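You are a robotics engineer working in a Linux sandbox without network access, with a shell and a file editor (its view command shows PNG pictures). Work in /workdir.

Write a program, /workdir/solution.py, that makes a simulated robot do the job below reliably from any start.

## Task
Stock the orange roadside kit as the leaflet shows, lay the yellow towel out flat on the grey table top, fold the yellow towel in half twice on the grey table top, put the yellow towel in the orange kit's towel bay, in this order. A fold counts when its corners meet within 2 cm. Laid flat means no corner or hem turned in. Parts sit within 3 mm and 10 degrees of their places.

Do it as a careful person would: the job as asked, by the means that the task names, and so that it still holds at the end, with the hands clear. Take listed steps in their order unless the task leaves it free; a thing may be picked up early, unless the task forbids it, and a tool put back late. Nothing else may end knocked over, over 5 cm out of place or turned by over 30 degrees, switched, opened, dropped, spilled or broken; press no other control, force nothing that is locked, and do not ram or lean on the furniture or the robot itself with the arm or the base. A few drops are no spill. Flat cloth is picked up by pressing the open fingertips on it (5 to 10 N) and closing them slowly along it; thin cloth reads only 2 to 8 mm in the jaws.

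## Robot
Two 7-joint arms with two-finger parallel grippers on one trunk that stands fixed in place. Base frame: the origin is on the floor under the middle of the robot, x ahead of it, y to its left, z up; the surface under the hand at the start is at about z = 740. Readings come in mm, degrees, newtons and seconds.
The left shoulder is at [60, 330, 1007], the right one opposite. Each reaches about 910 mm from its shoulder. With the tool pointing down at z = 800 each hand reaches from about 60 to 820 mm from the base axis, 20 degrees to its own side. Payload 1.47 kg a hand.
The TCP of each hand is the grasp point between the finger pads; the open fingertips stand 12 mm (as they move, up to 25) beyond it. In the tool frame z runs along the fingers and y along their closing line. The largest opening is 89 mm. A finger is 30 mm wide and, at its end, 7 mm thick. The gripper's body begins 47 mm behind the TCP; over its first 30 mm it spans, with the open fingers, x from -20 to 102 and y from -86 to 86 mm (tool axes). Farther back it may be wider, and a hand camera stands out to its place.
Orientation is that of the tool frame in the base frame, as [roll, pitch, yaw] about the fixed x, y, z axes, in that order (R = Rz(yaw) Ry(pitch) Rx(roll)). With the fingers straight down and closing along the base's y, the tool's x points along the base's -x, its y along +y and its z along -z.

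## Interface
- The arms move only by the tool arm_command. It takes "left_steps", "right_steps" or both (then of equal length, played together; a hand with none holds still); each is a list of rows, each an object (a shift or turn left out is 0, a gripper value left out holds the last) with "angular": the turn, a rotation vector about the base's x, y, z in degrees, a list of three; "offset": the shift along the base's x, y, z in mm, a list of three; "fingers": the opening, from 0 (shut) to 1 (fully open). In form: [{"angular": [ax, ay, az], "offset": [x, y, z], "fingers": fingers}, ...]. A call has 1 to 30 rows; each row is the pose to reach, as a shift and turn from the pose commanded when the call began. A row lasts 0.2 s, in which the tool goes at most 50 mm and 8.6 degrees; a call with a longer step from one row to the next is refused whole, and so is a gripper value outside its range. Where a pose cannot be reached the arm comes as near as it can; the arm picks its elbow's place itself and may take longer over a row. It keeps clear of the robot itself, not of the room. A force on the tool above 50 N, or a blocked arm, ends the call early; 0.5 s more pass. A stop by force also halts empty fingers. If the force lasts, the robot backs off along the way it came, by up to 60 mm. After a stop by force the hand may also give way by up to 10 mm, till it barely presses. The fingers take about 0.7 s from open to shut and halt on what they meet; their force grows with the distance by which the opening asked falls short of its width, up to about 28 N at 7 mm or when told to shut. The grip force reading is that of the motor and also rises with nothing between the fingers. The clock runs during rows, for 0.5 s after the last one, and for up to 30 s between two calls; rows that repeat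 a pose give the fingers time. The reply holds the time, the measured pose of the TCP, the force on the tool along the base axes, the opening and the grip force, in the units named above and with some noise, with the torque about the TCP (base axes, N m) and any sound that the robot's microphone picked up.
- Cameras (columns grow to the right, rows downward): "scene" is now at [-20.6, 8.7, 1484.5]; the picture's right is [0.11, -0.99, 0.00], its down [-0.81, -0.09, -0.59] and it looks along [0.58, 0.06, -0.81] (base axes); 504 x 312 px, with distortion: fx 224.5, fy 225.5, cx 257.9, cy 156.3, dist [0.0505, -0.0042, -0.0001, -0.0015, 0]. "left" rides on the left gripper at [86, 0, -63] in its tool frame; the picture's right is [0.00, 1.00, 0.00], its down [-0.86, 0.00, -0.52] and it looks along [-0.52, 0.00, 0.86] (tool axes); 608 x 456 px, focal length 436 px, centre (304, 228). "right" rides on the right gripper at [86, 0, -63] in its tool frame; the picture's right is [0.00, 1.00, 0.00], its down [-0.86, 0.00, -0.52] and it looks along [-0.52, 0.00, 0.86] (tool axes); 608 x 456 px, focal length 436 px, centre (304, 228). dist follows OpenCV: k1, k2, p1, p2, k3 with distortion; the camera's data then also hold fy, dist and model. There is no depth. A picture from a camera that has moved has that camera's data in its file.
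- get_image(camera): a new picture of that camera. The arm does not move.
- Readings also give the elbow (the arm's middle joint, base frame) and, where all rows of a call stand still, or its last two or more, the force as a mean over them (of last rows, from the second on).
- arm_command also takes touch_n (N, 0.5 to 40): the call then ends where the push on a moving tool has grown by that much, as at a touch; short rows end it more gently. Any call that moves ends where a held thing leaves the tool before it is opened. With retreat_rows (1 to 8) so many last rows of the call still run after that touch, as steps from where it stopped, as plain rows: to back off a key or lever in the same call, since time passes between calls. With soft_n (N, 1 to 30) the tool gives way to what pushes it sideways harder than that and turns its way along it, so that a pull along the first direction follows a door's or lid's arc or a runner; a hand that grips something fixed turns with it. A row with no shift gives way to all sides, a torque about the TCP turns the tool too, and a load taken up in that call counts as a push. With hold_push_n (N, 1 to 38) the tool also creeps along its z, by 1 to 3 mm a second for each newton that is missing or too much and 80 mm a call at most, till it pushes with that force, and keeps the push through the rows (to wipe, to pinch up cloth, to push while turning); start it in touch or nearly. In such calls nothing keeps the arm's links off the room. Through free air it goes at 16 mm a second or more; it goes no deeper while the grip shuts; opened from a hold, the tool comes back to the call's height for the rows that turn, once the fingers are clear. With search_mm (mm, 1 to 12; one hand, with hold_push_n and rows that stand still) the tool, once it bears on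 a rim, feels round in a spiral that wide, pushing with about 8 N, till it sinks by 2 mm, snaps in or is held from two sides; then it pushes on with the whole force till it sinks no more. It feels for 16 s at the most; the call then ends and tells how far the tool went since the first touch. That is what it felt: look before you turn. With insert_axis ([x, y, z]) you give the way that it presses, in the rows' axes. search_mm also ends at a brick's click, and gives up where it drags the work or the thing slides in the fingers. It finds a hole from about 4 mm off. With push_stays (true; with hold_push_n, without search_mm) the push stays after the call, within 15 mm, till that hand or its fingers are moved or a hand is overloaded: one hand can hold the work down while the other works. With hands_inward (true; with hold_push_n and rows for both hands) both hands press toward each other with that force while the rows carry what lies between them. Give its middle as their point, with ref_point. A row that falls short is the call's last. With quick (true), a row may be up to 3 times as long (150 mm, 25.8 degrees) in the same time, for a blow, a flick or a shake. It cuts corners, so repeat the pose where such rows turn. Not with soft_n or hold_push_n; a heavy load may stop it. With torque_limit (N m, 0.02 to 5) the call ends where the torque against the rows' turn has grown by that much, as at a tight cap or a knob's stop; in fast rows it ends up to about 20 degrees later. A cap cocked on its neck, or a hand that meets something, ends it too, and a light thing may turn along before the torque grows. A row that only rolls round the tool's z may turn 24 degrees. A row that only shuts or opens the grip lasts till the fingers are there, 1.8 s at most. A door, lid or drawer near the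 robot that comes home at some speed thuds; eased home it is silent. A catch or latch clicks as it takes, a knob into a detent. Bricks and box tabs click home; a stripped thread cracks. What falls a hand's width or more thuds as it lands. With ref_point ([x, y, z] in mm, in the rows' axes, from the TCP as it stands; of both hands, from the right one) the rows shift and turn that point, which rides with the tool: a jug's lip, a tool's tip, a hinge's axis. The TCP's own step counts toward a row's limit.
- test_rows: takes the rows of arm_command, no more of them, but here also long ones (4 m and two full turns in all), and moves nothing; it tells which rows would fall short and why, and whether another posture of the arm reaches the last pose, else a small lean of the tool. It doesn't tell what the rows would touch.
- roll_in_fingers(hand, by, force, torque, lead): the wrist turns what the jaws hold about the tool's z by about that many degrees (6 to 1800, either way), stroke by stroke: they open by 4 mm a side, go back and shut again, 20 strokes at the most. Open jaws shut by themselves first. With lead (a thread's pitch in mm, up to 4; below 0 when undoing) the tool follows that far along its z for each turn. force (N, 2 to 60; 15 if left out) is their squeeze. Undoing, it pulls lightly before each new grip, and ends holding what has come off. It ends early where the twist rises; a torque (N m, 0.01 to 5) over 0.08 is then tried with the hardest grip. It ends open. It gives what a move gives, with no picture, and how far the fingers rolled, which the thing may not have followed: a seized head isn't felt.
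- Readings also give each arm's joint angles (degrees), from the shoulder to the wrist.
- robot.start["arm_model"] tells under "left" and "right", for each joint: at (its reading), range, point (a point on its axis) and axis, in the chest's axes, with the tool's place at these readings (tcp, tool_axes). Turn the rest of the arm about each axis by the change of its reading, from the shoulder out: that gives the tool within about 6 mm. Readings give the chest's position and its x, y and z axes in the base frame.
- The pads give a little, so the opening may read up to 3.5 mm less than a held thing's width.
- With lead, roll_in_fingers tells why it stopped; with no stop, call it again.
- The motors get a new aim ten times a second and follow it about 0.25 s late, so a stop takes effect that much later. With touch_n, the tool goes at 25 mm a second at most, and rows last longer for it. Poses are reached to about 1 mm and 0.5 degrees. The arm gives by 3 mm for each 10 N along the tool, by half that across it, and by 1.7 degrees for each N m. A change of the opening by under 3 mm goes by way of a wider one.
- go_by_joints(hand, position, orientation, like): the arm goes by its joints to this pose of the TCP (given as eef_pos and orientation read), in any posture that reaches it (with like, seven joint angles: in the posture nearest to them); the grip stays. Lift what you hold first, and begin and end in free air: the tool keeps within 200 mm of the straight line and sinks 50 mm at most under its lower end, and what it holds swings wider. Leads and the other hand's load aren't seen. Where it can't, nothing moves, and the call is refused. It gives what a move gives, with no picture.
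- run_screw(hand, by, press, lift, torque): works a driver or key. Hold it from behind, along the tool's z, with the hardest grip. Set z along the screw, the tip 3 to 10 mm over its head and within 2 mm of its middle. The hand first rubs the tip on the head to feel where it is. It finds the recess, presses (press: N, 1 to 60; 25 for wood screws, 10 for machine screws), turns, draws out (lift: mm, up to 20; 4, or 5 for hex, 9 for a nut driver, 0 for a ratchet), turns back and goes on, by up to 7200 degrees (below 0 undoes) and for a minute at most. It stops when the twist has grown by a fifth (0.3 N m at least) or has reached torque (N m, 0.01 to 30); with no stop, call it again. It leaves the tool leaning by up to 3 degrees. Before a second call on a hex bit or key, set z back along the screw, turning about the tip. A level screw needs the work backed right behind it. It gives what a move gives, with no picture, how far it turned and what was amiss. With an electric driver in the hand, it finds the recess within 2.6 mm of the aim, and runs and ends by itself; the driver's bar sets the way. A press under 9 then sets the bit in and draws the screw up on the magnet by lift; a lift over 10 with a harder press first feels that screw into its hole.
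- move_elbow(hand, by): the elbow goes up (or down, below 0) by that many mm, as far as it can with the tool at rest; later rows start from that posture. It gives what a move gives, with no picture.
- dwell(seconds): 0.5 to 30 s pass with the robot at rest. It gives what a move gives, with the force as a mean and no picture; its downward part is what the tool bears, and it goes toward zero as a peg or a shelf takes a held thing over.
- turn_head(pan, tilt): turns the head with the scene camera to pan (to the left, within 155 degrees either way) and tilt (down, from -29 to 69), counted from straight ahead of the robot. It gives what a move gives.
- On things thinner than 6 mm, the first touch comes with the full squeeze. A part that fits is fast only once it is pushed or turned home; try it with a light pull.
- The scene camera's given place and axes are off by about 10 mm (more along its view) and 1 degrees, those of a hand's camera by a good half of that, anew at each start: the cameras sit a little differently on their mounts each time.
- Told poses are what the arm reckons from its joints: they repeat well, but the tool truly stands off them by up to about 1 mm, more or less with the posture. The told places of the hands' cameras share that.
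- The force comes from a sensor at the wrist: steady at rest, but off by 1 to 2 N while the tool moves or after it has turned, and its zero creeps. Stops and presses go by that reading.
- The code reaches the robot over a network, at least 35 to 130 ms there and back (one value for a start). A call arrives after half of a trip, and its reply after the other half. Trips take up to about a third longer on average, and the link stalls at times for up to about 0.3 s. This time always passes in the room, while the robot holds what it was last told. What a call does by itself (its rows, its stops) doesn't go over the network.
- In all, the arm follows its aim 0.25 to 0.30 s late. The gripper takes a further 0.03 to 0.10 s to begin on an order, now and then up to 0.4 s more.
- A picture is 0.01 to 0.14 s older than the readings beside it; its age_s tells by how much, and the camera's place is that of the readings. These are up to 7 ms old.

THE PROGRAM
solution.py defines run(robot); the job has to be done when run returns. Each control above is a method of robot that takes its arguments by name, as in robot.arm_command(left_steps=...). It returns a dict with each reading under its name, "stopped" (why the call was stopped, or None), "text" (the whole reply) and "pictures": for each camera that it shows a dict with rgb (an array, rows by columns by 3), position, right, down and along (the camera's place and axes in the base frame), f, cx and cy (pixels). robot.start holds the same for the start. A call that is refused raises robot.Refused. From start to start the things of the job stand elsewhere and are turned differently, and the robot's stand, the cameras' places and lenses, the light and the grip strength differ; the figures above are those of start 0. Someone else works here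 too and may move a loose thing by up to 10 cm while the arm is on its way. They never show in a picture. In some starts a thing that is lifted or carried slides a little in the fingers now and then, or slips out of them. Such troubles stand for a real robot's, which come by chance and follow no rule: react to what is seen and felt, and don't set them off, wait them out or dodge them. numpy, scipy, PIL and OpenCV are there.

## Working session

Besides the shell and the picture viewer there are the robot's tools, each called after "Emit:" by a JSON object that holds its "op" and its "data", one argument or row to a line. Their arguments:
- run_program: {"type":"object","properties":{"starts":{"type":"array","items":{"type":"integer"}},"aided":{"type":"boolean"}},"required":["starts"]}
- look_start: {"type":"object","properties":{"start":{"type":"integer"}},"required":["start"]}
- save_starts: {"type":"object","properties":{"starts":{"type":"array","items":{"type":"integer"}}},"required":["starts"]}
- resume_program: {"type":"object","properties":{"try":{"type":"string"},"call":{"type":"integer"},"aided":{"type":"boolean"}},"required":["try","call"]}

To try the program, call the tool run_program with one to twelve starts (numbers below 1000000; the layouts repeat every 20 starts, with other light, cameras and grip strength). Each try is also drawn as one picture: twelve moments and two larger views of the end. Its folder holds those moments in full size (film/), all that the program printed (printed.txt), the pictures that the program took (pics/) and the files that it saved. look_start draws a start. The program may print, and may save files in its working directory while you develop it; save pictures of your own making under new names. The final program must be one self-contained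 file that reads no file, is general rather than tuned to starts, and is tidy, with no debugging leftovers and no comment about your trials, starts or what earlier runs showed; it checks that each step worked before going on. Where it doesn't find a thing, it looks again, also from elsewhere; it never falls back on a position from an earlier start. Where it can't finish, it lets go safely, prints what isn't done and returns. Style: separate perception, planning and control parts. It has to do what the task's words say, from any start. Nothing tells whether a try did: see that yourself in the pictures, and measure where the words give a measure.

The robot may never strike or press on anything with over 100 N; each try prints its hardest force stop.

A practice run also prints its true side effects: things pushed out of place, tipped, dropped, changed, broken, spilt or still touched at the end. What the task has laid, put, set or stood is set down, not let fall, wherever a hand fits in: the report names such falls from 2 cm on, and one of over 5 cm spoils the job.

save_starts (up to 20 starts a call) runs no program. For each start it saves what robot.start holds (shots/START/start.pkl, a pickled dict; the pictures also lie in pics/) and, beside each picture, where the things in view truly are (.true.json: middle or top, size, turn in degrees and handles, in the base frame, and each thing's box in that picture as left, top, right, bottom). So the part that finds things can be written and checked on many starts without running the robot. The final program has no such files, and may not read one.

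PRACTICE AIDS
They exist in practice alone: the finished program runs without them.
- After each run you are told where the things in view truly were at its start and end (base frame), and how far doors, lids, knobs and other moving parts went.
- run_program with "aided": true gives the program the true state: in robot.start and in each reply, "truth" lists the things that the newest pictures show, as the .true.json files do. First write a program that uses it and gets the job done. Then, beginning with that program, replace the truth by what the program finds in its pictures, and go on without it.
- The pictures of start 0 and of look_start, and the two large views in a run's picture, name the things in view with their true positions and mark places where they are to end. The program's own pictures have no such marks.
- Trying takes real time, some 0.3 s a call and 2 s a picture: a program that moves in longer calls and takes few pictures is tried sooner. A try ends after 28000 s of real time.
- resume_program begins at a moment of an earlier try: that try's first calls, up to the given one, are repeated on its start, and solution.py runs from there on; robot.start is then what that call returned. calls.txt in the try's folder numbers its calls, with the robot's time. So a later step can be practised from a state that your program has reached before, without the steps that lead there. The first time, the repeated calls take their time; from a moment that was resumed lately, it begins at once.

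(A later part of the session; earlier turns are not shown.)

```bash
cd /workdir && cat src/g_rig.py && cat dev/lib.py dev/tp.py dev/spy.py dev/mk.sh dev/ed.py
```

```text
# =============================================================================
# Control: the robot
# =============================================================================

GIVE_PER_NEWTON = 0.3
TURN_PER_TORQUE = 1.9


class Trouble(Exception):
    """A step did not work; the message says which."""


class Rig:
    """The robot's controls in terms of poses, with the last readings."""

    def __init__(self, robot):
        self.robot = robot
        self.reading = robot.start
        self.aim = {hand: self.pose(hand) for hand in HANDS}
        self.lens = {camera: Lens(picture) for camera, picture in robot.start["pictures"].items()}
        self.zero = {hand: np.zeros(6) for hand in HANDS}
        self.roll_sign = {}
        for hand in HANDS:
            model = robot.start["arm_model"][hand]
            self.roll_sign[hand] = -np.sign(np.dot(model["axis"][6], self.aim[hand].R[:, 2]))

    def pose(self, hand):
        axes = Rotation.from_euler("xyz", self.reading[hand + "_orientation"], degrees=True)
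        return Pose(np.array(self.reading[hand + "_eef_pos"], float), axes.as_matrix())

    def width(self, hand):
        return self.reading[hand + "_width"]

    def wrench(self, hand):
        return np.r_[self.reading[hand + "_contact_force"], self.reading[hand + "_moment"]] - self.zero[hand]

    def force(self, hand):
        return self.wrench(hand)[:3]

    def rocking(self, hand):
        """The torque (N m) by which one fingertip bears more than the other."""
        force, moment = self.wrench(hand).reshape(2, 3) @ self.pose(hand).R
        return moment[0] + force[1] * tip_length(self.width(hand)) / 1000

    def tare(self, hands):
        for hand in hands:
            self.zero[hand] = self.zero[hand] + self.wrench(hand)

    def push_reading(self, hands, push):
        """What the sensors read when the tools truly push that hard."""
        return float(np.clip(push - np.mean([self.zero[hand][:3] @ self.aim[hand].R[:, 2] for hand in hands]), 1, 38))

    def joints(self, hand):
        return np.array(self.reading[hand + "_joint angles"], float)

    def picture(self, camera):
        reply = self.robot.get_image(camera=camera)
        return View(reply["pictures"][camera], self.lens[camera], camera in HANDS)

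    def rows(self, hand, path):
        aim = self.aim[hand]
        return [{"offset": (pose.p - aim.p).tolist(), "angular": rotvec_of(pose.R @ aim.R.T).tolist()}
                for pose in path]

    def play(self, paths, openings=None, **options):
        """Run pose lists of equal length, with one opening (mm) a row; gives the reason of a stop."""
        for first in range(0, len(next(iter(paths.values()))), 30):
            chunks = {hand: path[first:first + 30] for hand, path in paths.items()}
            steps = {hand + "_steps": self.rows(hand, chunk) for hand, chunk in chunks.items()}
            for rows in steps.values():
                for row, opening in zip(rows, [] if openings is None else openings[first:]):
                    row["fingers"] = float(np.clip(opening / FULL_OPENING, 0, 1))
            self.reading = self.robot.arm_command(**steps, **options)
            stopped = self.reading["stopped"] or next((key for key in self.reading if "out of reach" in key), None)
            for hand, chunk in chunks.items():
                self._note_aim(hand, chunk[-1], "hold_push_n" in options)
            if stopped:
                return stopped
        return None

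    def _note_aim(self, hand, asked, pushed=False):
        """Rows count from the commanded pose, which lies deeper than the measured one under a push."""
        now = self.pose(hand)
        push = -self.force(hand) @ now.R[:, 2]
        if pushed or (push > 3 and (asked.p - now.p) @ now.R[:, 2] > 1):
            now = now.shifted(now.R[:, 2] * GIVE_PER_NEWTON * max(push, 0))
        keep_place = not pushed and norm(now.p - asked.p) < 1.6
        keep_turn = norm(rotvec_of(now.R @ asked.R.T)) < (2.0 if pushed else 0.9)
        self.aim[hand] = Pose(asked.p if keep_place else now.p, asked.R if keep_turn else now.R)

    def is_at(self, hand, pose, within=6.0):
        now = self.pose(hand)
        return norm(now.p - pose.p) < within and norm(rotvec_of(now.R @ pose.R.T)) < within / 2

    def _yaw_change(self, hand, start, goal, roll):
        """The way round that keeps the last joint near its middle, and that joint's angle after it."""
        swing = wrap(azimuth(hand, goal.p) - azimuth(hand, start.p))
        change = wrap(tool_yaw(goal.R) - tool_yaw(start.R))
        if abs(roll + change - swing) > 195:
            change -= 360 * np.sign(roll + change - swing)
        return change, roll + change - swing

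    def glide(self, goals, speed=45.0, spin=8.0, opening=None, rest=0, **options):
        """Move on straight legs through each hand's pose or poses, at mm and degrees a row."""
        legs = {hand: goal if isinstance(goal, list) else [goal] for hand, goal in goals.items()}
        paths = {hand: [] for hand in goals}
        rolls = {hand: self.roll_sign[hand] * self.joints(hand)[6] for hand in goals}
        for ends in zip(*legs.values()):
            moves, count = {}, 1
            for hand, end in zip(legs, ends):
                start = paths[hand][-1] if paths[hand] else self.aim[hand]
                yaw, rolls[hand] = self._yaw_change(hand, start, end, rolls[hand])
                lean = rotvec_of(turn([0, 0, -yaw]) @ end.R @ start.R.T)
                moves[hand] = start, end.p - start.p, yaw, lean
                count = max(count, math.ceil(max(norm(end.p - start.p) / speed, norm(lean + UP * yaw) / spin)))
            for hand, (start, shift, yaw, lean) in moves.items():
                paths[hand] += [Pose(start.p + shift * t, turn(UP * yaw * t) @ turn(lean * t) @ start.R)
                                for t in np.arange(1, count + 1) / count]
        paths = {hand: path + path[-1:] * rest for hand, path in paths.items()}
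        if speed > 49 or spin > 8.4:
            options["quick"] = True
        count = len(next(iter(paths.values())))
        return self.play(paths, None if opening is None else [opening] * count, **options)

    def shift(self, hand, offset, **options):
        return self.glide({hand: self.aim[hand].shifted(offset)}, **options)

    def fingers(self, hands, openings, **options):
        return self.play({hand: [self.aim[hand]] * len(openings) for hand in hands}, list(openings), **options)

    def bear(self, hands, opening, push, rows=1, drift=0.0):
        """Keep the fingertips pressed down at an opening, and turn the hands so that both tips share the load."""
        paths = {hand: [Pose(self.aim[hand].p + drift,
                             self.aim[hand].R @ turn([TURN_PER_TORQUE * self.rocking(hand), 0, 0]))] * rows
                 for hand in hands}
        return self.play(paths, [opening] * rows, hold_push_n=self.push_reading(hands, push))

    def rest(self, seconds=0.5):
        self.reading = self.robot.dwell(seconds=seconds)

    def repose(self, hand, pose):
        """Go by the joints to a pose, with the elbow up and the wrist mid-range; tells if that was possible."""
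        angles = Rotation.from_matrix(pose.R).as_euler("xyz", degrees=True)
        try:
            self.reading = self.robot.go_by_joints(hand=hand, position=pose.p.tolist(),
                                                   orientation=angles.tolist(), like=easy_joints(hand, pose))
        except self.robot.Refused:
            return False
        self._note_aim(hand, pose)
        return True

    def move(self, goals, **options):
        """Glide, and take any stop as trouble."""
        stopped = self.glide(goals, **options)
        if stopped:
            raise Trouble(f"a move ended early: {stopped}")

    def is_twisted(self, hand, roll=0.0):
        """Whether the elbow has wandered, or would wander while the wrist rolls to that angle."""
        joints = self.joints(hand)
        return abs(joints[2]) > 45 or abs(joints[4]) > 60 or abs(self.roll_sign[hand] * joints[6] - roll) > 135

    def travel(self, goals, opening=None, rest=0):
        """Go briskly through free air; an arm that is twisted or cannot follow is first put into its easy posture."""
        rolls = {hand: wrist_roll(hand, goal.p, tool_yaw(goal.R)) for hand, goal in goals.items()}
        for hand in goals:
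            if self.is_twisted(hand, rolls[hand]):
                self.park(hand, rolls[hand])
        if self.glide(goals, speed=70, spin=16, opening=opening, rest=rest):
            for hand in goals:
                self.park(hand, rolls[hand], by_joints=True)
            self.move(goals, speed=70, spin=16, opening=opening, rest=rest)

    def park(self, hand, roll=0.0, by_joints=False):
        place = np.array([420.0, 400.0 * SIDE[hand], 1040.0])
        home = Pose(place, tool_axes(azimuth(hand, place) + roll))
        if self.aim[hand].p[2] < 900:
            self.glide({hand: leaned(hand, self.aim[hand].raised(930))}, speed=70, spin=16)
        if by_joints or self.is_twisted(hand, roll):
            if norm(self.aim[hand].p - place) > 150:
                swing = turn(UP * wrap(azimuth(hand, place) - azimuth(hand, self.aim[hand].p)))
                self.glide({hand: Pose(place, tool_axes(tool_yaw(swing @ self.aim[hand].R)))}, speed=70, spin=16)
            if self.repose(hand, home):
                return
        if not self.is_at(hand, home) and self.glide({hand: home}, speed=70, spin=16):
            self.repose(hand, home)


import glob,pickle,sys
exec('\n'.join(open(f).read() for f in sorted(glob.glob('/workdir/src/*.py'))))
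np.set_printoptions(precision=1,suppress=True,linewidth=200)
CAL=pickle.load(open('/workdir/dev/cal004.pkl','rb'))
S4=[3,5,7,10,11,12,13,15,17,18]
def data(s): return pickle.load(open(f'/workdir/runs/004_start{s}/data.pkl','rb'))
import functools
data=functools.cache(data)
@functools.cache
def _grey(run,cam): return Lens({'rgb':cv2.imread(f'/workdir/runs/{run}/pics/000_{cam}.png')[...,::-1]}).grey
class L_:
    def __init__(s,grey,error): s.grey=np.float32(grey); s.error=np.array(error,float)
def view(s,d): return View(d['pic'],L_(_grey(f'004_start{s}',d['hand']),CAL.get((s,d['hand']),np.zeros(6))),d['hand']!='scene')
def up(im): return np.ascontiguousarray(np.swapaxes(im,0,1)[::-1,::-1])
def sheet(ims,cols,name='/tmp/m.png'):
    h=max(i.shape[0] for i in ims); w=max(i.shape[1] for i in ims); out=np.zeros((h*-(-len(ims)//cols),w*cols,3),np.uint8)
    for k,i in enumerate(ims): out[k//cols*h:k//cols*h+i.shape[0],k%cols*w:k%cols*w+i.shape[1]]=i if i.ndim==3 else i[...,None]
    cv2.imwrite(name,out[...,::-1])
def shots(run):
    f=open(f'/workdir/runs/{run}/shots.pkl','rb'); out=[]
    while True:
        try: out.append(dict(pickle.load(f),run=run))
        except Exception: return out
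def sview(d): return View(d['pic'],L_(d['grey'] if 'grey' in d else _grey(d['run'],d['cam']),d['lens']),d['cam']!='scene')
def sthing(d,n): return next((t for t in d['truth'] or [] if t['name'].endswith(n)),None)
def towel_tile(d,label='',half=230,step=1.7):
    v=sview(d); t=sthing(d,'towel'); sh=find_towel(v); c=t['centre'] if t else sh.box.centre if sh else v.on_plane(v.centre,742)
    p=Plan(c,half,742,step); im=up(p.sample(v,v.rgb)); n=im.shape[0]-1; Q=lambda xy:np.int32(n-p.to_cells(xy)[::-1]).tolist()
    for i,k in enumerate(t['own_corners'] if t else []): q=Q(v.on_plane(v.project(k),742)); cv2.putText(im,str(i),(q[0]-3,q[1]+4),0,0.4,(0,0,255),1)
    for k in sh.corners if sh else []:
        q=Q(k.tip); cv2.circle(im,q,2,(255,0,0),-1)
        if k.merit>0: cv2.putText(im,f'{k.merit:.0f}',(q[0]+6,q[1]-6),0,0.33,(0,0,0),1)
    cv2.putText(im,f"{label}#{d['n']}",(2,12),0,0.42,(255,0,255),1); return im
S36=[100,101,102,103,104,105,107,108,111,112,113,115]
@functools.cache
def run36(s):
    "dict tag -> list of (View, shot); parts under ('part',i); plus truth"
    D=shots(f'036_start{s}'); L={d['cam']:d['lens'] for d in D}; out={}
    for d in D:
        d['lens']=L[d['cam']]; t=d['stack'][0]
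        key=(t,d['cam']) if isinstance(t,str) else ('part',t[1]['name'],tuple(t[1]['centre'])) if t[0]=='part' else t
        out.setdefault(key,[]).append(sview(d))
    return out,pickle.load(open(f'/workdir/runs/036_start{s}/known.pkl','rb'))
def known(K,n): return next((t for k,t in K.items() if k[0].endswith(n)),None)
def part_tile(v,c,p=None,shade=None,half=42,n=170):
    h=half/v.mm_per_pixel(c); u=v.project(c); g=np.dstack(np.meshgrid(*[np.linspace(-h,h,n)]*2))+u
    im=cv2.remap(v.rgb,np.float32(g),None,cv2.INTER_CUBIC) if not shade else np.uint8(255*np.nan_to_num(v.shade(shade,g,0.3),nan=.5))[...,None].repeat(3,2)
    for sh,*r in p.kind.pieces if p else []:
        H=cv2.convexHull(np.float32(v.project(p.frame.apply(ring_points(tuple(r))))))[:,0]
        for q in resample(H,count=30): cv2.circle(im,np.int32(np.rint((q-u+h)/(2*h)*(n-1))).tolist(),0,(255,0,255),-1)
    return im
exec(open('/workdir/dev/lib.py').read())
import time
NAME=lambda n:next(k for k in KINDS if k.split()[-1] in n)
def bench36(K):
    g=lambda n:(lambda t:Box(np.array(t['centre'][:2]),t['yaw']+90))(known(K,n)); l=g('leaflet')
    return Bench(replace(g('tray'),size=TRAY_SIZE),replace(g('board'),size=BOARD_SIZE),Box(l.apply([-96.5,0]),l.yaw))
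if len(sys.argv)>1:
  OUT={}
  for s in S36:
    V,K=run36(s); B=bench36(K); o=[]; t0=time.time()
    for k,vs in V.items():
        if k[0]!='part' or len(vs)<2: continue
        t=next(t for t in K.values() if t['name']==k[1] and tuple(t['centre'])==k[2]); c=np.array(k[2])
        p=fit_part(NAME(k[1]),vs,c+[7,-5,0],B.floor); OUT[s,k]=p and (p.name,p.centre,p.axis,t)
        o.append(k[1].split()[-1][:3]+(' NONE' if not p else f" {p.score:.2f}"+(f" e{np.int32(np.rint(p.centre-c))}" if norm(p.centre-c)>1.8 else '')+(f" t{p.tilt:.0f}/{t['tilt']}" if p.tilt>1 or t['tilt'] else '')))
    print(s,' | '.join(o),round(time.time()-t0))
  pickle.dump(OUT,open('/tmp/fits.pkl','wb'))
import time as _time, pickle as _pickle, builtins as _bi, traceback as _tb
np.set_printoptions(precision=1,suppress=True,linewidth=200)
_LOG=open('log.txt','w')
def log(*a): _bi.print(*a,file=_LOG,flush=True)
def print(*a): log('PRINT',*a)
class TimeUp(BaseException): pass
def limited(seconds):
    def deco(f):
        def g(robot):
            Spy.limit=seconds
            try: f(robot)
            except TimeUp: log('PRINT TIMEUP')
        return g
    return deco
class Spy:
    "logs every robot call to log.txt; keeps pictures with truth in shots.pkl"
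    me=None; limit=1e9
    def __init__(s,robot):
        Spy.me=s; s.r=robot; s.start=dict(robot.start); s.Refused=robot.Refused; s.n=0; s.t0=_time.time(); s.truth=robot.start.get('truth'); s.last=s.start; s.shots=open('shots.pkl','wb'); s.stack=[]; s.rig=None
        if 'left_eef_pos' not in s.start: s.start=dict(s.dwell(seconds=0.5))
        if 'arm_model' not in s.start or len(s.start.get('pictures',()))<3:
            s.start['pictures']={c:{'rgb':np.full((9,9,3),128)} for c in('left','right','scene')}
            s.start['arm_model']={h:{'axis':[(Rotation.from_euler('xyz',s.start[h+'_orientation'],degrees=True).as_matrix()[:,2]*g).tolist()]*7} for h,g in(('left',-1),('right',1))}
    def thing(s,name): return next((t for t in s.truth or [] if t['name'].endswith(name)),None)
    def __getattr__(s,name):
        def call(**k):
            s.n+=1
            if s.last.get('time_s',0)>s.limit: raise TimeUp()
            try: r=getattr(s.r,name)(**k)
            except s.Refused as e: log('  #',s.n,name,'REFUSED',e); raise
            s.truth=r.get('truth',s.truth)
            hs=[h for h in HANDS if h+'_steps' in k or k.get('hand')==h or name=='dwell']
            if 'time_s' in r:
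                s.last=r
                ex={a:v for a,v in r.items() if not a.startswith(('left_','right_','left j','right j','chest','head','truth','pict','text','time','stopped'))}
                log('  #',s.n,name[:3],r['time_s'],int(_time.time()-s.t0),*[f"{h[0]} p{r[h+'_eef_pos']} F{r[h+'_contact_force']} w{r[h+'_width']} M{r[h+'_moment']} o{r[h+'_orientation']} j{[int(x) for x in r[h+'_joint angles']]}".replace(', ',',') for h in hs],*[f'{a[:5]}={v:.1f}' for a,v in k.items() if a in('touch_n','hold_push_n','search_mm','soft_n')],('STOP '+r['stopped'][:130]) if r['stopped'] else '',ex or '')
            else:
                t=s.thing('towel') if name=='get_image' else None
                log('  #',s.n,name,k.get('camera',r['text'][:150]),*(('TOWEL',np.int32(t['own_corners']).tolist(),t['lies_open'],t['top_z']) if t else ()))
                if name=='get_image':
                    c=k['camera']; _pickle.dump(dict(n=s.n,cam=c,pic=r['pictures'][c],truth=r.get('truth'),stack=list(s.stack),lens=s.rig.lens[c].error,grey=s.rig.lens[c].grey,read={a:v for a,v in s.last.items() if a.startswith(('left','right','time'))}),s.shots); s.shots.flush()
            return r
        return call
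def trace(cls,names,show=lambda r:''):
    def wrap_(name):
        f=getattr(cls,name)
        def g(self,*a,**k):
            S=Spy.me; tag=name+''.join(f':{x}' for x in a if isinstance(x,(int,str))); S.stack.append(tag); log('>'*len(S.stack),tag)
            try: r=f(self,*a,**k)
            except Trouble as e: log('<'*len(S.stack),tag,'TROUBLE',e); raise
            finally: S.stack.pop()
            log('<'*(len(S.stack)+1),tag,'@',S.n,show(r)); return r
        setattr(cls,name,g)
    for n in names.split(): wrap_(n)
def sheet_text(s): return 'NONE' if not s else f'SHEET c{s.box.centre} yaw {s.box.yaw:.1f} size{s.box.size} share {s.share:.3f} over {s.overhang:.1f} gaps{s.gaps} whole {s.whole}'
_init=Rig.__init__
def _rig_init(self,robot): _init(self,robot); Spy.me.rig=self
Rig.__init__=_rig_init
def save(name,img): cv2.imwrite(name+'.png',np.ascontiguousarray(img[...,::-1]))
cat src/*.py dev/spy.py "$@" > solution.py; python3 -c "import ast;ast.parse(open('solution.py').read())"; python3 -m pyflakes solution.py 2>/dev/null | grep -i undefined
def sub(f,a,b):
    f='/workdir/src/'+f; s=open(f).read(); assert s.count(a)==1,(f,a,s.count(a)); open(f,'w').write(s.replace(a,b))
def between(f,a,b,new):
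    f='/workdir/src/'+f; s=open(f).read(); i=s.index(a); j=s.index(b,i+1) if b else len(s); open(f,'w').write(s[:i]+new+s[j:])
```

```bash
cd /workdir && cat src/d_towelsee.py src/f2_towelplan.py
```

```text
# =============================================================================
# Perception: the towel
# =============================================================================

CLOTH_Z = TABLE_Z + 2
TOWEL_SIDE = 294.0


@dataclass
class Corner:
    """Where two edges of an outline meet or would meet: their directions, straight runs and the cloth's shortfall."""
    tip: np.ndarray
    edges: np.ndarray
    runs: np.ndarray
    bluntness: float
    roughness: float = 0.0

    @property
    def angle(self):
        return angle_between(*self.edges)

    @property
    def inward(self):
        return unit(self.edges.sum(axis=0))

    @property
    def merit(self):
        """Above zero for what looks like one of the cloth's own corners, lying flat."""
        return (min(self.runs.min(), 80) - 2 * abs(self.angle - 92) - min(4 * self.bluntness, 8 + self.bluntness / 2)
                - 25 * self.roughness)


@dataclass
class Sheet:
    """The towel as it lies: its outline, whether all of that was seen, and the box that fits its sides."""
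    outline: np.ndarray
    whole: bool
    corners: list
    box: Box

    @property
    def share(self):
        return cv2.contourArea(np.float32(self.outline)) / TOWEL_SIDE ** 2

    @property
    def overhang(self):
        return max(outside_by(self.box.corners, point) for point in self.outline)

    @property
    def gaps(self):
        """How far the cloth stays away from each corner of its box."""
        return np.array([outside_by(self.outline, corner) for corner in self.box.corners])

    @property
    def tips(self):
        """Where the hems would meet near each corner of the box."""
        tips = []
        for xy, gap in zip(self.box.corners, self.gaps):
            offsets = np.abs(Box(xy, self.box.yaw).local(self.outline))
            ring = np.abs(np.hypot(*offsets.T) - 1.6 * gap - 40) < 27
            sides = [self.outline[ring & (offsets.argmax(axis=1) == axis)] for axis in (0, 1)]
            tip = crossing(*map(fit_line, sides)) if min(map(len, sides)) > 4 else xy
            tips.append(tip if norm(tip - xy) < 2 * gap + 5 else xy)
        return np.array(tips)

    @property
    def flaws(self):
        """Corners that are turned in or end a pleated hem, each with the box's axis along which to wipe."""
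        tips, gaps = self.tips, self.gaps
        flaws = {k: 1 for k in range(4) if outside_by(self.outline, tips[k]) > 10}
        for k, ends in enumerate(((0, 1), (1, 2), (2, 3), (3, 0))):
            if norm(tips[ends[0]] - tips[ends[1]]) < TOWEL_SIDE - 16:
                flaws[max(ends, key=gaps.item)] = k % 2
        return flaws


def towel_mask(view):
    yellow = (view.yellow > 0.52) & (view.red > -0.05) & (view.red < 0.36) & view.clear
    yellow = cv2.morphologyEx(np.uint8(yellow), cv2.MORPH_CLOSE, np.ones((5, 5), np.uint8))
    return ndimage.binary_fill_holes(yellow)


def fit_line(points):
    """A point on the line through the points, and its direction from first to last."""
    middle = points.mean(axis=0)
    direction = np.linalg.svd(points - middle, full_matrices=False)[2][0]
    return middle, direction * np.sign(direction @ (points[-1] - points[0]) + 1e-9)


def crossing(line, other):
    (p, u), (q, v) = line, other
    return p + u * ((q - p) @ across(v)) / (u @ across(v) + 1e-9)


def straight_run(points):
    length = 6
    while length < len(points):
        chord = across(unit(points[length] - points[0]))
        if np.abs((points[:length] - points[0]) @ chord).max() > 1.2 + 0.05 * length:
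            break
        length += 1
    return 2.0 * (length + 2)


def corner_between(outline, first, last, span):
    """The corner of the edges that leave an outline's samples `first` and `last`, judged from `span` samples."""
    steps = np.arange(3, min(170, len(outline) // 2))
    sides = [outline[(first - steps) % len(outline)], outline[(last + steps) % len(outline)]]
    lines = [fit_line(side[:span]) for side in sides]
    tip = crossing(*lines)
    return Corner(tip, np.array([line[1] for line in lines]), np.array([straight_run(side) for side in sides]),
                  abs(outside_by(outline, tip)))


def sharp_corners(outline):
    back, ahead = np.roll(outline, 9, axis=0) - outline, np.roll(outline, -9, axis=0) - outline
    sharpness = (back * ahead).sum(axis=1) / (np.linalg.norm(back, axis=1) * np.linalg.norm(ahead, axis=1) + 1e-9)
    for i in np.flatnonzero((sharpness == ndimage.maximum_filter1d(sharpness, 15, mode="wrap")) & (sharpness > -0.75)):
        if outside_by(outline, outline[i] + (back[i] + ahead[i]) / 2) < 0:
            corner = corner_between(outline, i, i, 12)
            yield corner if corner.bluntness < 4 else replace(corner, tip=outline[i], bluntness=8.0)


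def cut_corners(outline):
    """Square corners that are cut short by a dog-ear."""
    vertices = cv2.approxPolyDP(np.float32(outline), 4.5, True)[:, 0]
    ends = sorted(np.linalg.norm(outline - vertex, axis=1).argmin() for vertex in vertices)
    edges = [(a, b) for a, b in zip(ends, ends[1:] + ends[:1]) if norm(outline[a] - outline[b]) > 55]
    for (_, first), (last, _) in itertools.permutations(edges, 2):
        if 0 < (last - first) % len(outline) < 60:
            corner = corner_between(outline, first, last, 36)
            if corner.merit > 25 and 4 < outside_by(outline, corner.tip) < 50:
                yield corner


def find_corners(outline):
    corners = []
    for corner in sorted([*sharp_corners(outline), *cut_corners(outline)], key=lambda corner: -corner.merit):
        if all(norm(corner.tip - other.tip) > 15 + 1.8 * other.bluntness for other in corners):
            corners.append(corner)
    return corners


def fit_box(outline):
    """The box through the middle stretches of an outline's four sides."""
    yaw = wrap(cv2.minAreaRect(np.float32(outline))[2], 90)
    for _ in range(3):
        axes = np.array([along(yaw), along(yaw + 90)])
        local = outline @ axes.T
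        size = np.ptp(local, axis=0)
        scaled = 2 * (local - local.min(axis=0)) / size - 1
        limits, slants = np.zeros((2, 2)), []
        for k, (end, sign) in itertools.product((0, 1), enumerate((-1, 1))):
            side = local[(np.abs(scaled[:, 1 - k]) < 0.7) & (sign * scaled[:, k] > 0)]
            if len(side) < 8:
                limits[k, end] = sign * (sign * local[:, k]).max()
                continue
            limits[k, end] = np.median(side[:, k])
            slants.append(((2 * k - 1) * np.polyfit(side[:, 1 - k], side[:, k], 1)[0], size[1 - k] ** 2))
        box = Box(limits.mean(axis=1) @ axes, yaw, limits[:, 1] - limits[:, 0])
        if slants:
            slopes, weights = zip(*slants)
            yaw += float(np.clip(math.degrees(np.average(slopes, weights=weights)), -3, 3))
    return box


def roughness(view, shading, corner):
    """From 0 to 1: how plainly hems or wrinkles show inside a corner."""
    steps = np.dstack(np.meshgrid(*[np.arange(8, 90, 1.5)] * 2))
    points = np.dstack([corner.tip + steps @ corner.edges, np.full(steps.shape[:2], CLOTH_Z)])
    slopes = cv2.remap(shading, np.float32(view.project(points)), None, cv2.INTER_LINEAR)
    return float(np.interp(np.percentile(slopes, 97.5), (0.008, 0.022), (0, 1)))


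def find_towel(view, z=CLOTH_Z):
    mask = np.uint8(towel_mask(view))
    contours, _ = cv2.findContours(mask, cv2.RETR_EXTERNAL, cv2.CHAIN_APPROX_NONE)
    if not contours:
        return None
    pixels = ndimage.gaussian_filter1d(np.float64(max(contours, key=cv2.contourArea)[:, 0]), 1.0, axis=0, mode="wrap")
    outline = resample(view.on_plane(pixels, z)[:, :2])
    if len(outline) < 100 or cv2.contourArea(np.float32(outline)) < 3000:
        return None
    margin = cv2.erode(np.uint8(view.clear), np.ones((7, 7), np.uint8), borderValue=0)
    whole = bool(margin[tuple(np.int32(pixels).T[::-1])].all())
    shading = (ndimage.gaussian_gradient_magnitude(np.log(np.float32(view.rgb[..., :2]).mean(axis=2) + 8), 2.0)
               * cv2.erode(mask, np.ones((15, 15), np.uint8)))
    corners = [replace(corner, roughness=roughness(view, shading, corner)) for corner in find_corners(outline)
               if view.shows([at_height(corner.tip + 12 * along(way), z) for way in range(0, 360, 45)]).all()]
    return Sheet(outline, whole, corners, fit_box(outline))


def lies_open(sheet):
    return sheet.share > 0.88 and sheet.box.size.min() > TOWEL_SIDE - 14 and sheet.gaps.max() < 45


def lies_flat(sheet):
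    return sheet.share > 0.955 and sheet.box.size.min() > TOWEL_SIDE - 9 and not sheet.flaws


def lies_folded(sheet, folds):
    """A ply that is short on one side sticks out on the other, so a tight outline means that the corners meet."""
    excess = sheet.box.size - TOWEL_SIDE / np.array([2, folds])
    return -12 < excess.min() and excess.max() < 7 and sheet.overhang < 9 and sheet.gaps.max() < 14


# =============================================================================
# Planning: the towel
# =============================================================================

@dataclass(frozen=True)
class Pinch:
    """The openings through which the pressed fingertips gather cloth, and the widths of a good grip."""
    openings: tuple
    widths: tuple
    push: float = 10.0


@dataclass(frozen=True)
class Grip:
    spot: np.ndarray
    yaw: float


CORNER_PINCH = Pinch((52, 39, 26, 13), (1.3, 18.0))
HEM_PINCH = Pinch((50, 37, 25, 12), (1.4, 3.6))
STRIP_PINCH = Pinch((62, 46, 31, 15), (3.5, 9.0))
CREASE_SCOOP = Pinch((44, 33, 22, 12), (2.2, 12.0))
WIPE_PUSH, WIPE_OPENING = 3.0, 12.0

# A stroke is a list of (way along the table, height of the TCP above it, lean of the wrist along the way).
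LAY = ((-150, 290, 0), (-120, 258, 0), (-70, 238, 0), (40, 115, 0), (96, 50, 0), (86, 34, 0), (104, 34, 0))
FIRST_FOLD = ((-120, 170, 0), (-95, 140, 0), (-40, 122, 0), (65, 33, 35))
SECOND_FOLD = ((-150, 155, 0), (-135, 132, 0), (-60, 118, 10), (10, 90, 30), (60, 55, 42), (110, 32, 42))
STOW = ((-170, 60, 30), (-60, 60, 30), (66, 40, 30))


def stroke(grips, origin, way, points):
    """Hand poses for a stroke; the grips give each hand's offset from the line, and its yaw."""
    return {hand: [leaned(hand, Pose(at_height(origin + grip.spot + along(way) * run, TABLE_Z + height),
                                     turn(at_height(along(way + 90) * lean, 0)) @ tool_axes(grip.yaw)))
                   for run, height, lean in points]
            for hand, grip in grips.items()}


def hanging_path(grips, middle, way):
    """Hand poses that lift two grips and swing them side by side, to where a laying stroke begins."""
    frame, hang = grip_frame(grips), middle + along(way) * LAY[0][0]
    paths = {hand: [] for hand in grips}
    for share, height in ((0, 110), (0.33, 220), (0.67, 300), (1, 335)):
        stage = Box(frame.centre + (hang - frame.centre) * share, frame.yaw * (1 - share))
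        for hand, grip in in_frame(grips, frame).items():
            pose = Pose(at_height(stage.apply(grip.spot), TABLE_Z + height), tool_axes(stage.yaw + grip.yaw))
            paths[hand].append(leaned(hand, pose))
    return paths


def abreast(grips, span):
    return {hand: Grip(np.array([0.0, SIDE[hand] * span / 2]), grip.yaw) for hand, grip in grips.items()}


def in_frame(grips, box):
    return {hand: Grip(box.local(grip.spot), grip.yaw - box.yaw) for hand, grip in grips.items()}


def apart(grips):
    return cv2.intersectConvexConvex(*(footprint(grip.spot, grip.yaw) for grip in grips.values()))[0] == 0


def can_pinch(hand, grip, bench, opening=52.0):
    pose = Pose(at_height(grip.spot, TABLE_Z + 25), tool_axes(grip.yaw))
    floors = bench.floor(Box(grip.spot, grip.yaw, np.array([36.0, opening + 20])).corners)
    return (posture(hand, pose).slack > 6 and abs(wrist_roll(hand, grip.spot, grip.yaw)) < 165
            and np.ptp(floors) < 1 and bench.clearance(pose, opening) > 5)


def can_hang(grips, bench):
    """Whether the wrists can roll far enough to bring the hands side by side."""
    for (hand, grip), run in itertools.product(grips.items(), (-150, 150)):
        swing = wrap(azimuth(hand, bench.middle + [run, 120 * SIDE[hand]]) - azimuth(hand, grip.spot))
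        if abs(wrist_roll(hand, grip.spot, grip.yaw) - grip_frame(grips).yaw - swing) > 168:
            return False
    return True


def corner_grips(corner, body):
    """Both ways to pinch a corner: along the edge that runs with `body` if it is square, else along its middle."""
    if 62 < corner.angle < 118 and corner.runs.min() > 35:
        side = along(heading(corner.inward) + 45 * np.sign(across(corner.inward) @ body))
        spot = corner.tip + side * 36 + across(side) * 18 * np.sign(across(side) @ corner.inward)
        spot = spot + corner.inward * (corner.bluntness - 20 if 20 < corner.bluntness < 99 else 0)
    else:
        side, spot = corner.inward, corner.tip + corner.inward * 33
    return [Grip(spot, wrap(heading(side) + way)) for way in (90, -90)]


def hem_likeness(sheet, right, left):
    """How much two corners look like the ends of one hem, with the cloth on one side of them."""
    length, line = norm(left.tip - right.tip), unit(left.tip - right.tip)
    beside = (sheet.outline - right.tip) @ across(line)
    score = np.interp(length, (0, 255, 280, 308, 330), (0, 65, 100, 100, 30)) - 0.6 * min(beside.max(), -beside.min())
    for corner, toward in ((right, line), (left, -line)):
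        astray = min(angle_between(edge, toward) for edge in corner.edges)
        score += np.clip(corner.merit, -15, 80) * np.interp(astray, (12, 35), (1.0, 0.5))
    return score


def spreading_grips(sheet, bench, tried):
    """The pair of grips that promises to open the towel most; a pair round a middle already `tried` counts for less."""
    choices = []
    for right, left in itertools.permutations(sheet.corners, 2):
        line = unit(left.tip - right.tip)
        skew = abs(wrap(heading(line) - 90))
        if skew > 100:
            continue
        body = across(line) * np.sign((sheet.outline.mean(axis=0) - right.tip) @ across(line))
        likeness = hem_likeness(sheet, right, left) - 0.1 * skew
        for pair in itertools.product(corner_grips(left, body), corner_grips(right, body)):
            grips = dict(zip(HANDS, pair))
            repeats = sum(norm(grip_frame(grips).centre - middle) < 45 for middle in tried)
            awkward = sum(max(abs(wrist_roll(hand, grip.spot, grip.yaw)) - 135, 0) / 3
                          - 3 * SIDE[hand] * along(grip.yaw) @ line for hand, grip in grips.items())
            choices.append((likeness - 35 * repeats - awkward, grips))
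    for score, grips in sorted(choices, key=lambda choice: -choice[0]):
        if apart(grips) and can_hang(grips, bench) and all(can_pinch(hand, grip, bench) for hand, grip in grips.items()):
            return score, grips
    return -math.inf, None


def drawing_grips(sheet, bench, tried):
    """For a heap: a hand, its grip on the best corner, and that grip drawn out to a corner of the work space."""
    choices = []
    for corner, hand in itertools.product(sheet.corners, HANDS):
        outward = min((45 * SIDE[hand], 135 * SIDE[hand]), key=lambda way: corner.inward @ along(way))
        swing = wrap(outward - heading(-corner.inward))
        for grip in corner_grips(corner, corner.edges[0]) + corner_grips(corner, corner.edges[1]):
            goal = Grip(Box(bench.middle + along(outward) * 200, swing).apply(grip.spot - corner.tip), grip.yaw + swing)
            if can_pinch(hand, grip, bench) and can_pinch(hand, goal, bench):
                repeats = sum(norm(grip.spot - spot) < 45 for spot in tried)
                awkward = abs(swing) / 4 + abs(wrap(grip.yaw - 90 * SIDE[hand])) / 30
                choices.append((corner.merit - 35 * repeats - awkward, hand, grip, goal))
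    return max(choices, key=lambda choice: choice[0])[1:] if choices else None


def wiping_grips(sheet, index, axis, bench):
    """The hand that wipes along a hem into a corner, both hands' first grips, and the wiper's last spot."""
    tip, gap = sheet.box.corners[index], sheet.gaps[index]
    inward = (-np.sign(sheet.box.local(tip))[:, None] * sheet.box.axes)[[axis, 1 - axis]]
    first, last, hold = tip + np.array([(1.5 * gap + 48, 14 + gap / 3), (11, 13), (262, 24)]) @ inward
    leftward = np.array([0, 1] if axis else [np.sign(tip[1]), 0])
    wiper = "left" if (first - hold) @ leftward > 0 else "right"
    way = heading(inward[0])
    for yaw in sorted((way + 90, way - 90), key=lambda yaw: abs(wrap(yaw))) + [way + 180]:
        for hold_yaw in (way, way + 90, way - 90):
            grips = {wiper: Grip(first, yaw), OTHER[wiper]: Grip(hold, hold_yaw)}
            if (apart(grips) and can_pinch(wiper, Grip(last, yaw), bench, WIPE_OPENING)
                    and all(can_pinch(hand, grip, bench, WIPE_OPENING) for hand, grip in grips.items())):
                return wiper, grips, last
    return None


def grip_frame(grips):
    """The frame whose y runs from the right grip to the left one."""
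    right, left = grips["right"].spot, grips["left"].spot
    return Box((right + left) / 2, wrap(heading(left - right) - 90))


def first_fold_grips(box):
    return {hand: Grip(box.apply([0, SIDE[hand] * (box.size[1] / 2 - 16)]), box.yaw + 90 * SIDE[hand]) for hand in HANDS}


def second_fold_grips(box):
    """Left on the crease and right on the hems, as near together as the backs of the hands allow."""
    near = 16 - box.size[0] / 2
    return {"left": Grip(box.apply([near + 125, 0]), box.yaw), "right": Grip(box.apply([near, 0]), box.yaw + 180)}


def scoop_grip(box):
    """One finger on the folded towel, the other on the table beyond its crease."""
    return {"left": Grip(box.apply([0, box.size[1] / 2 - 6]), box.yaw)}
```

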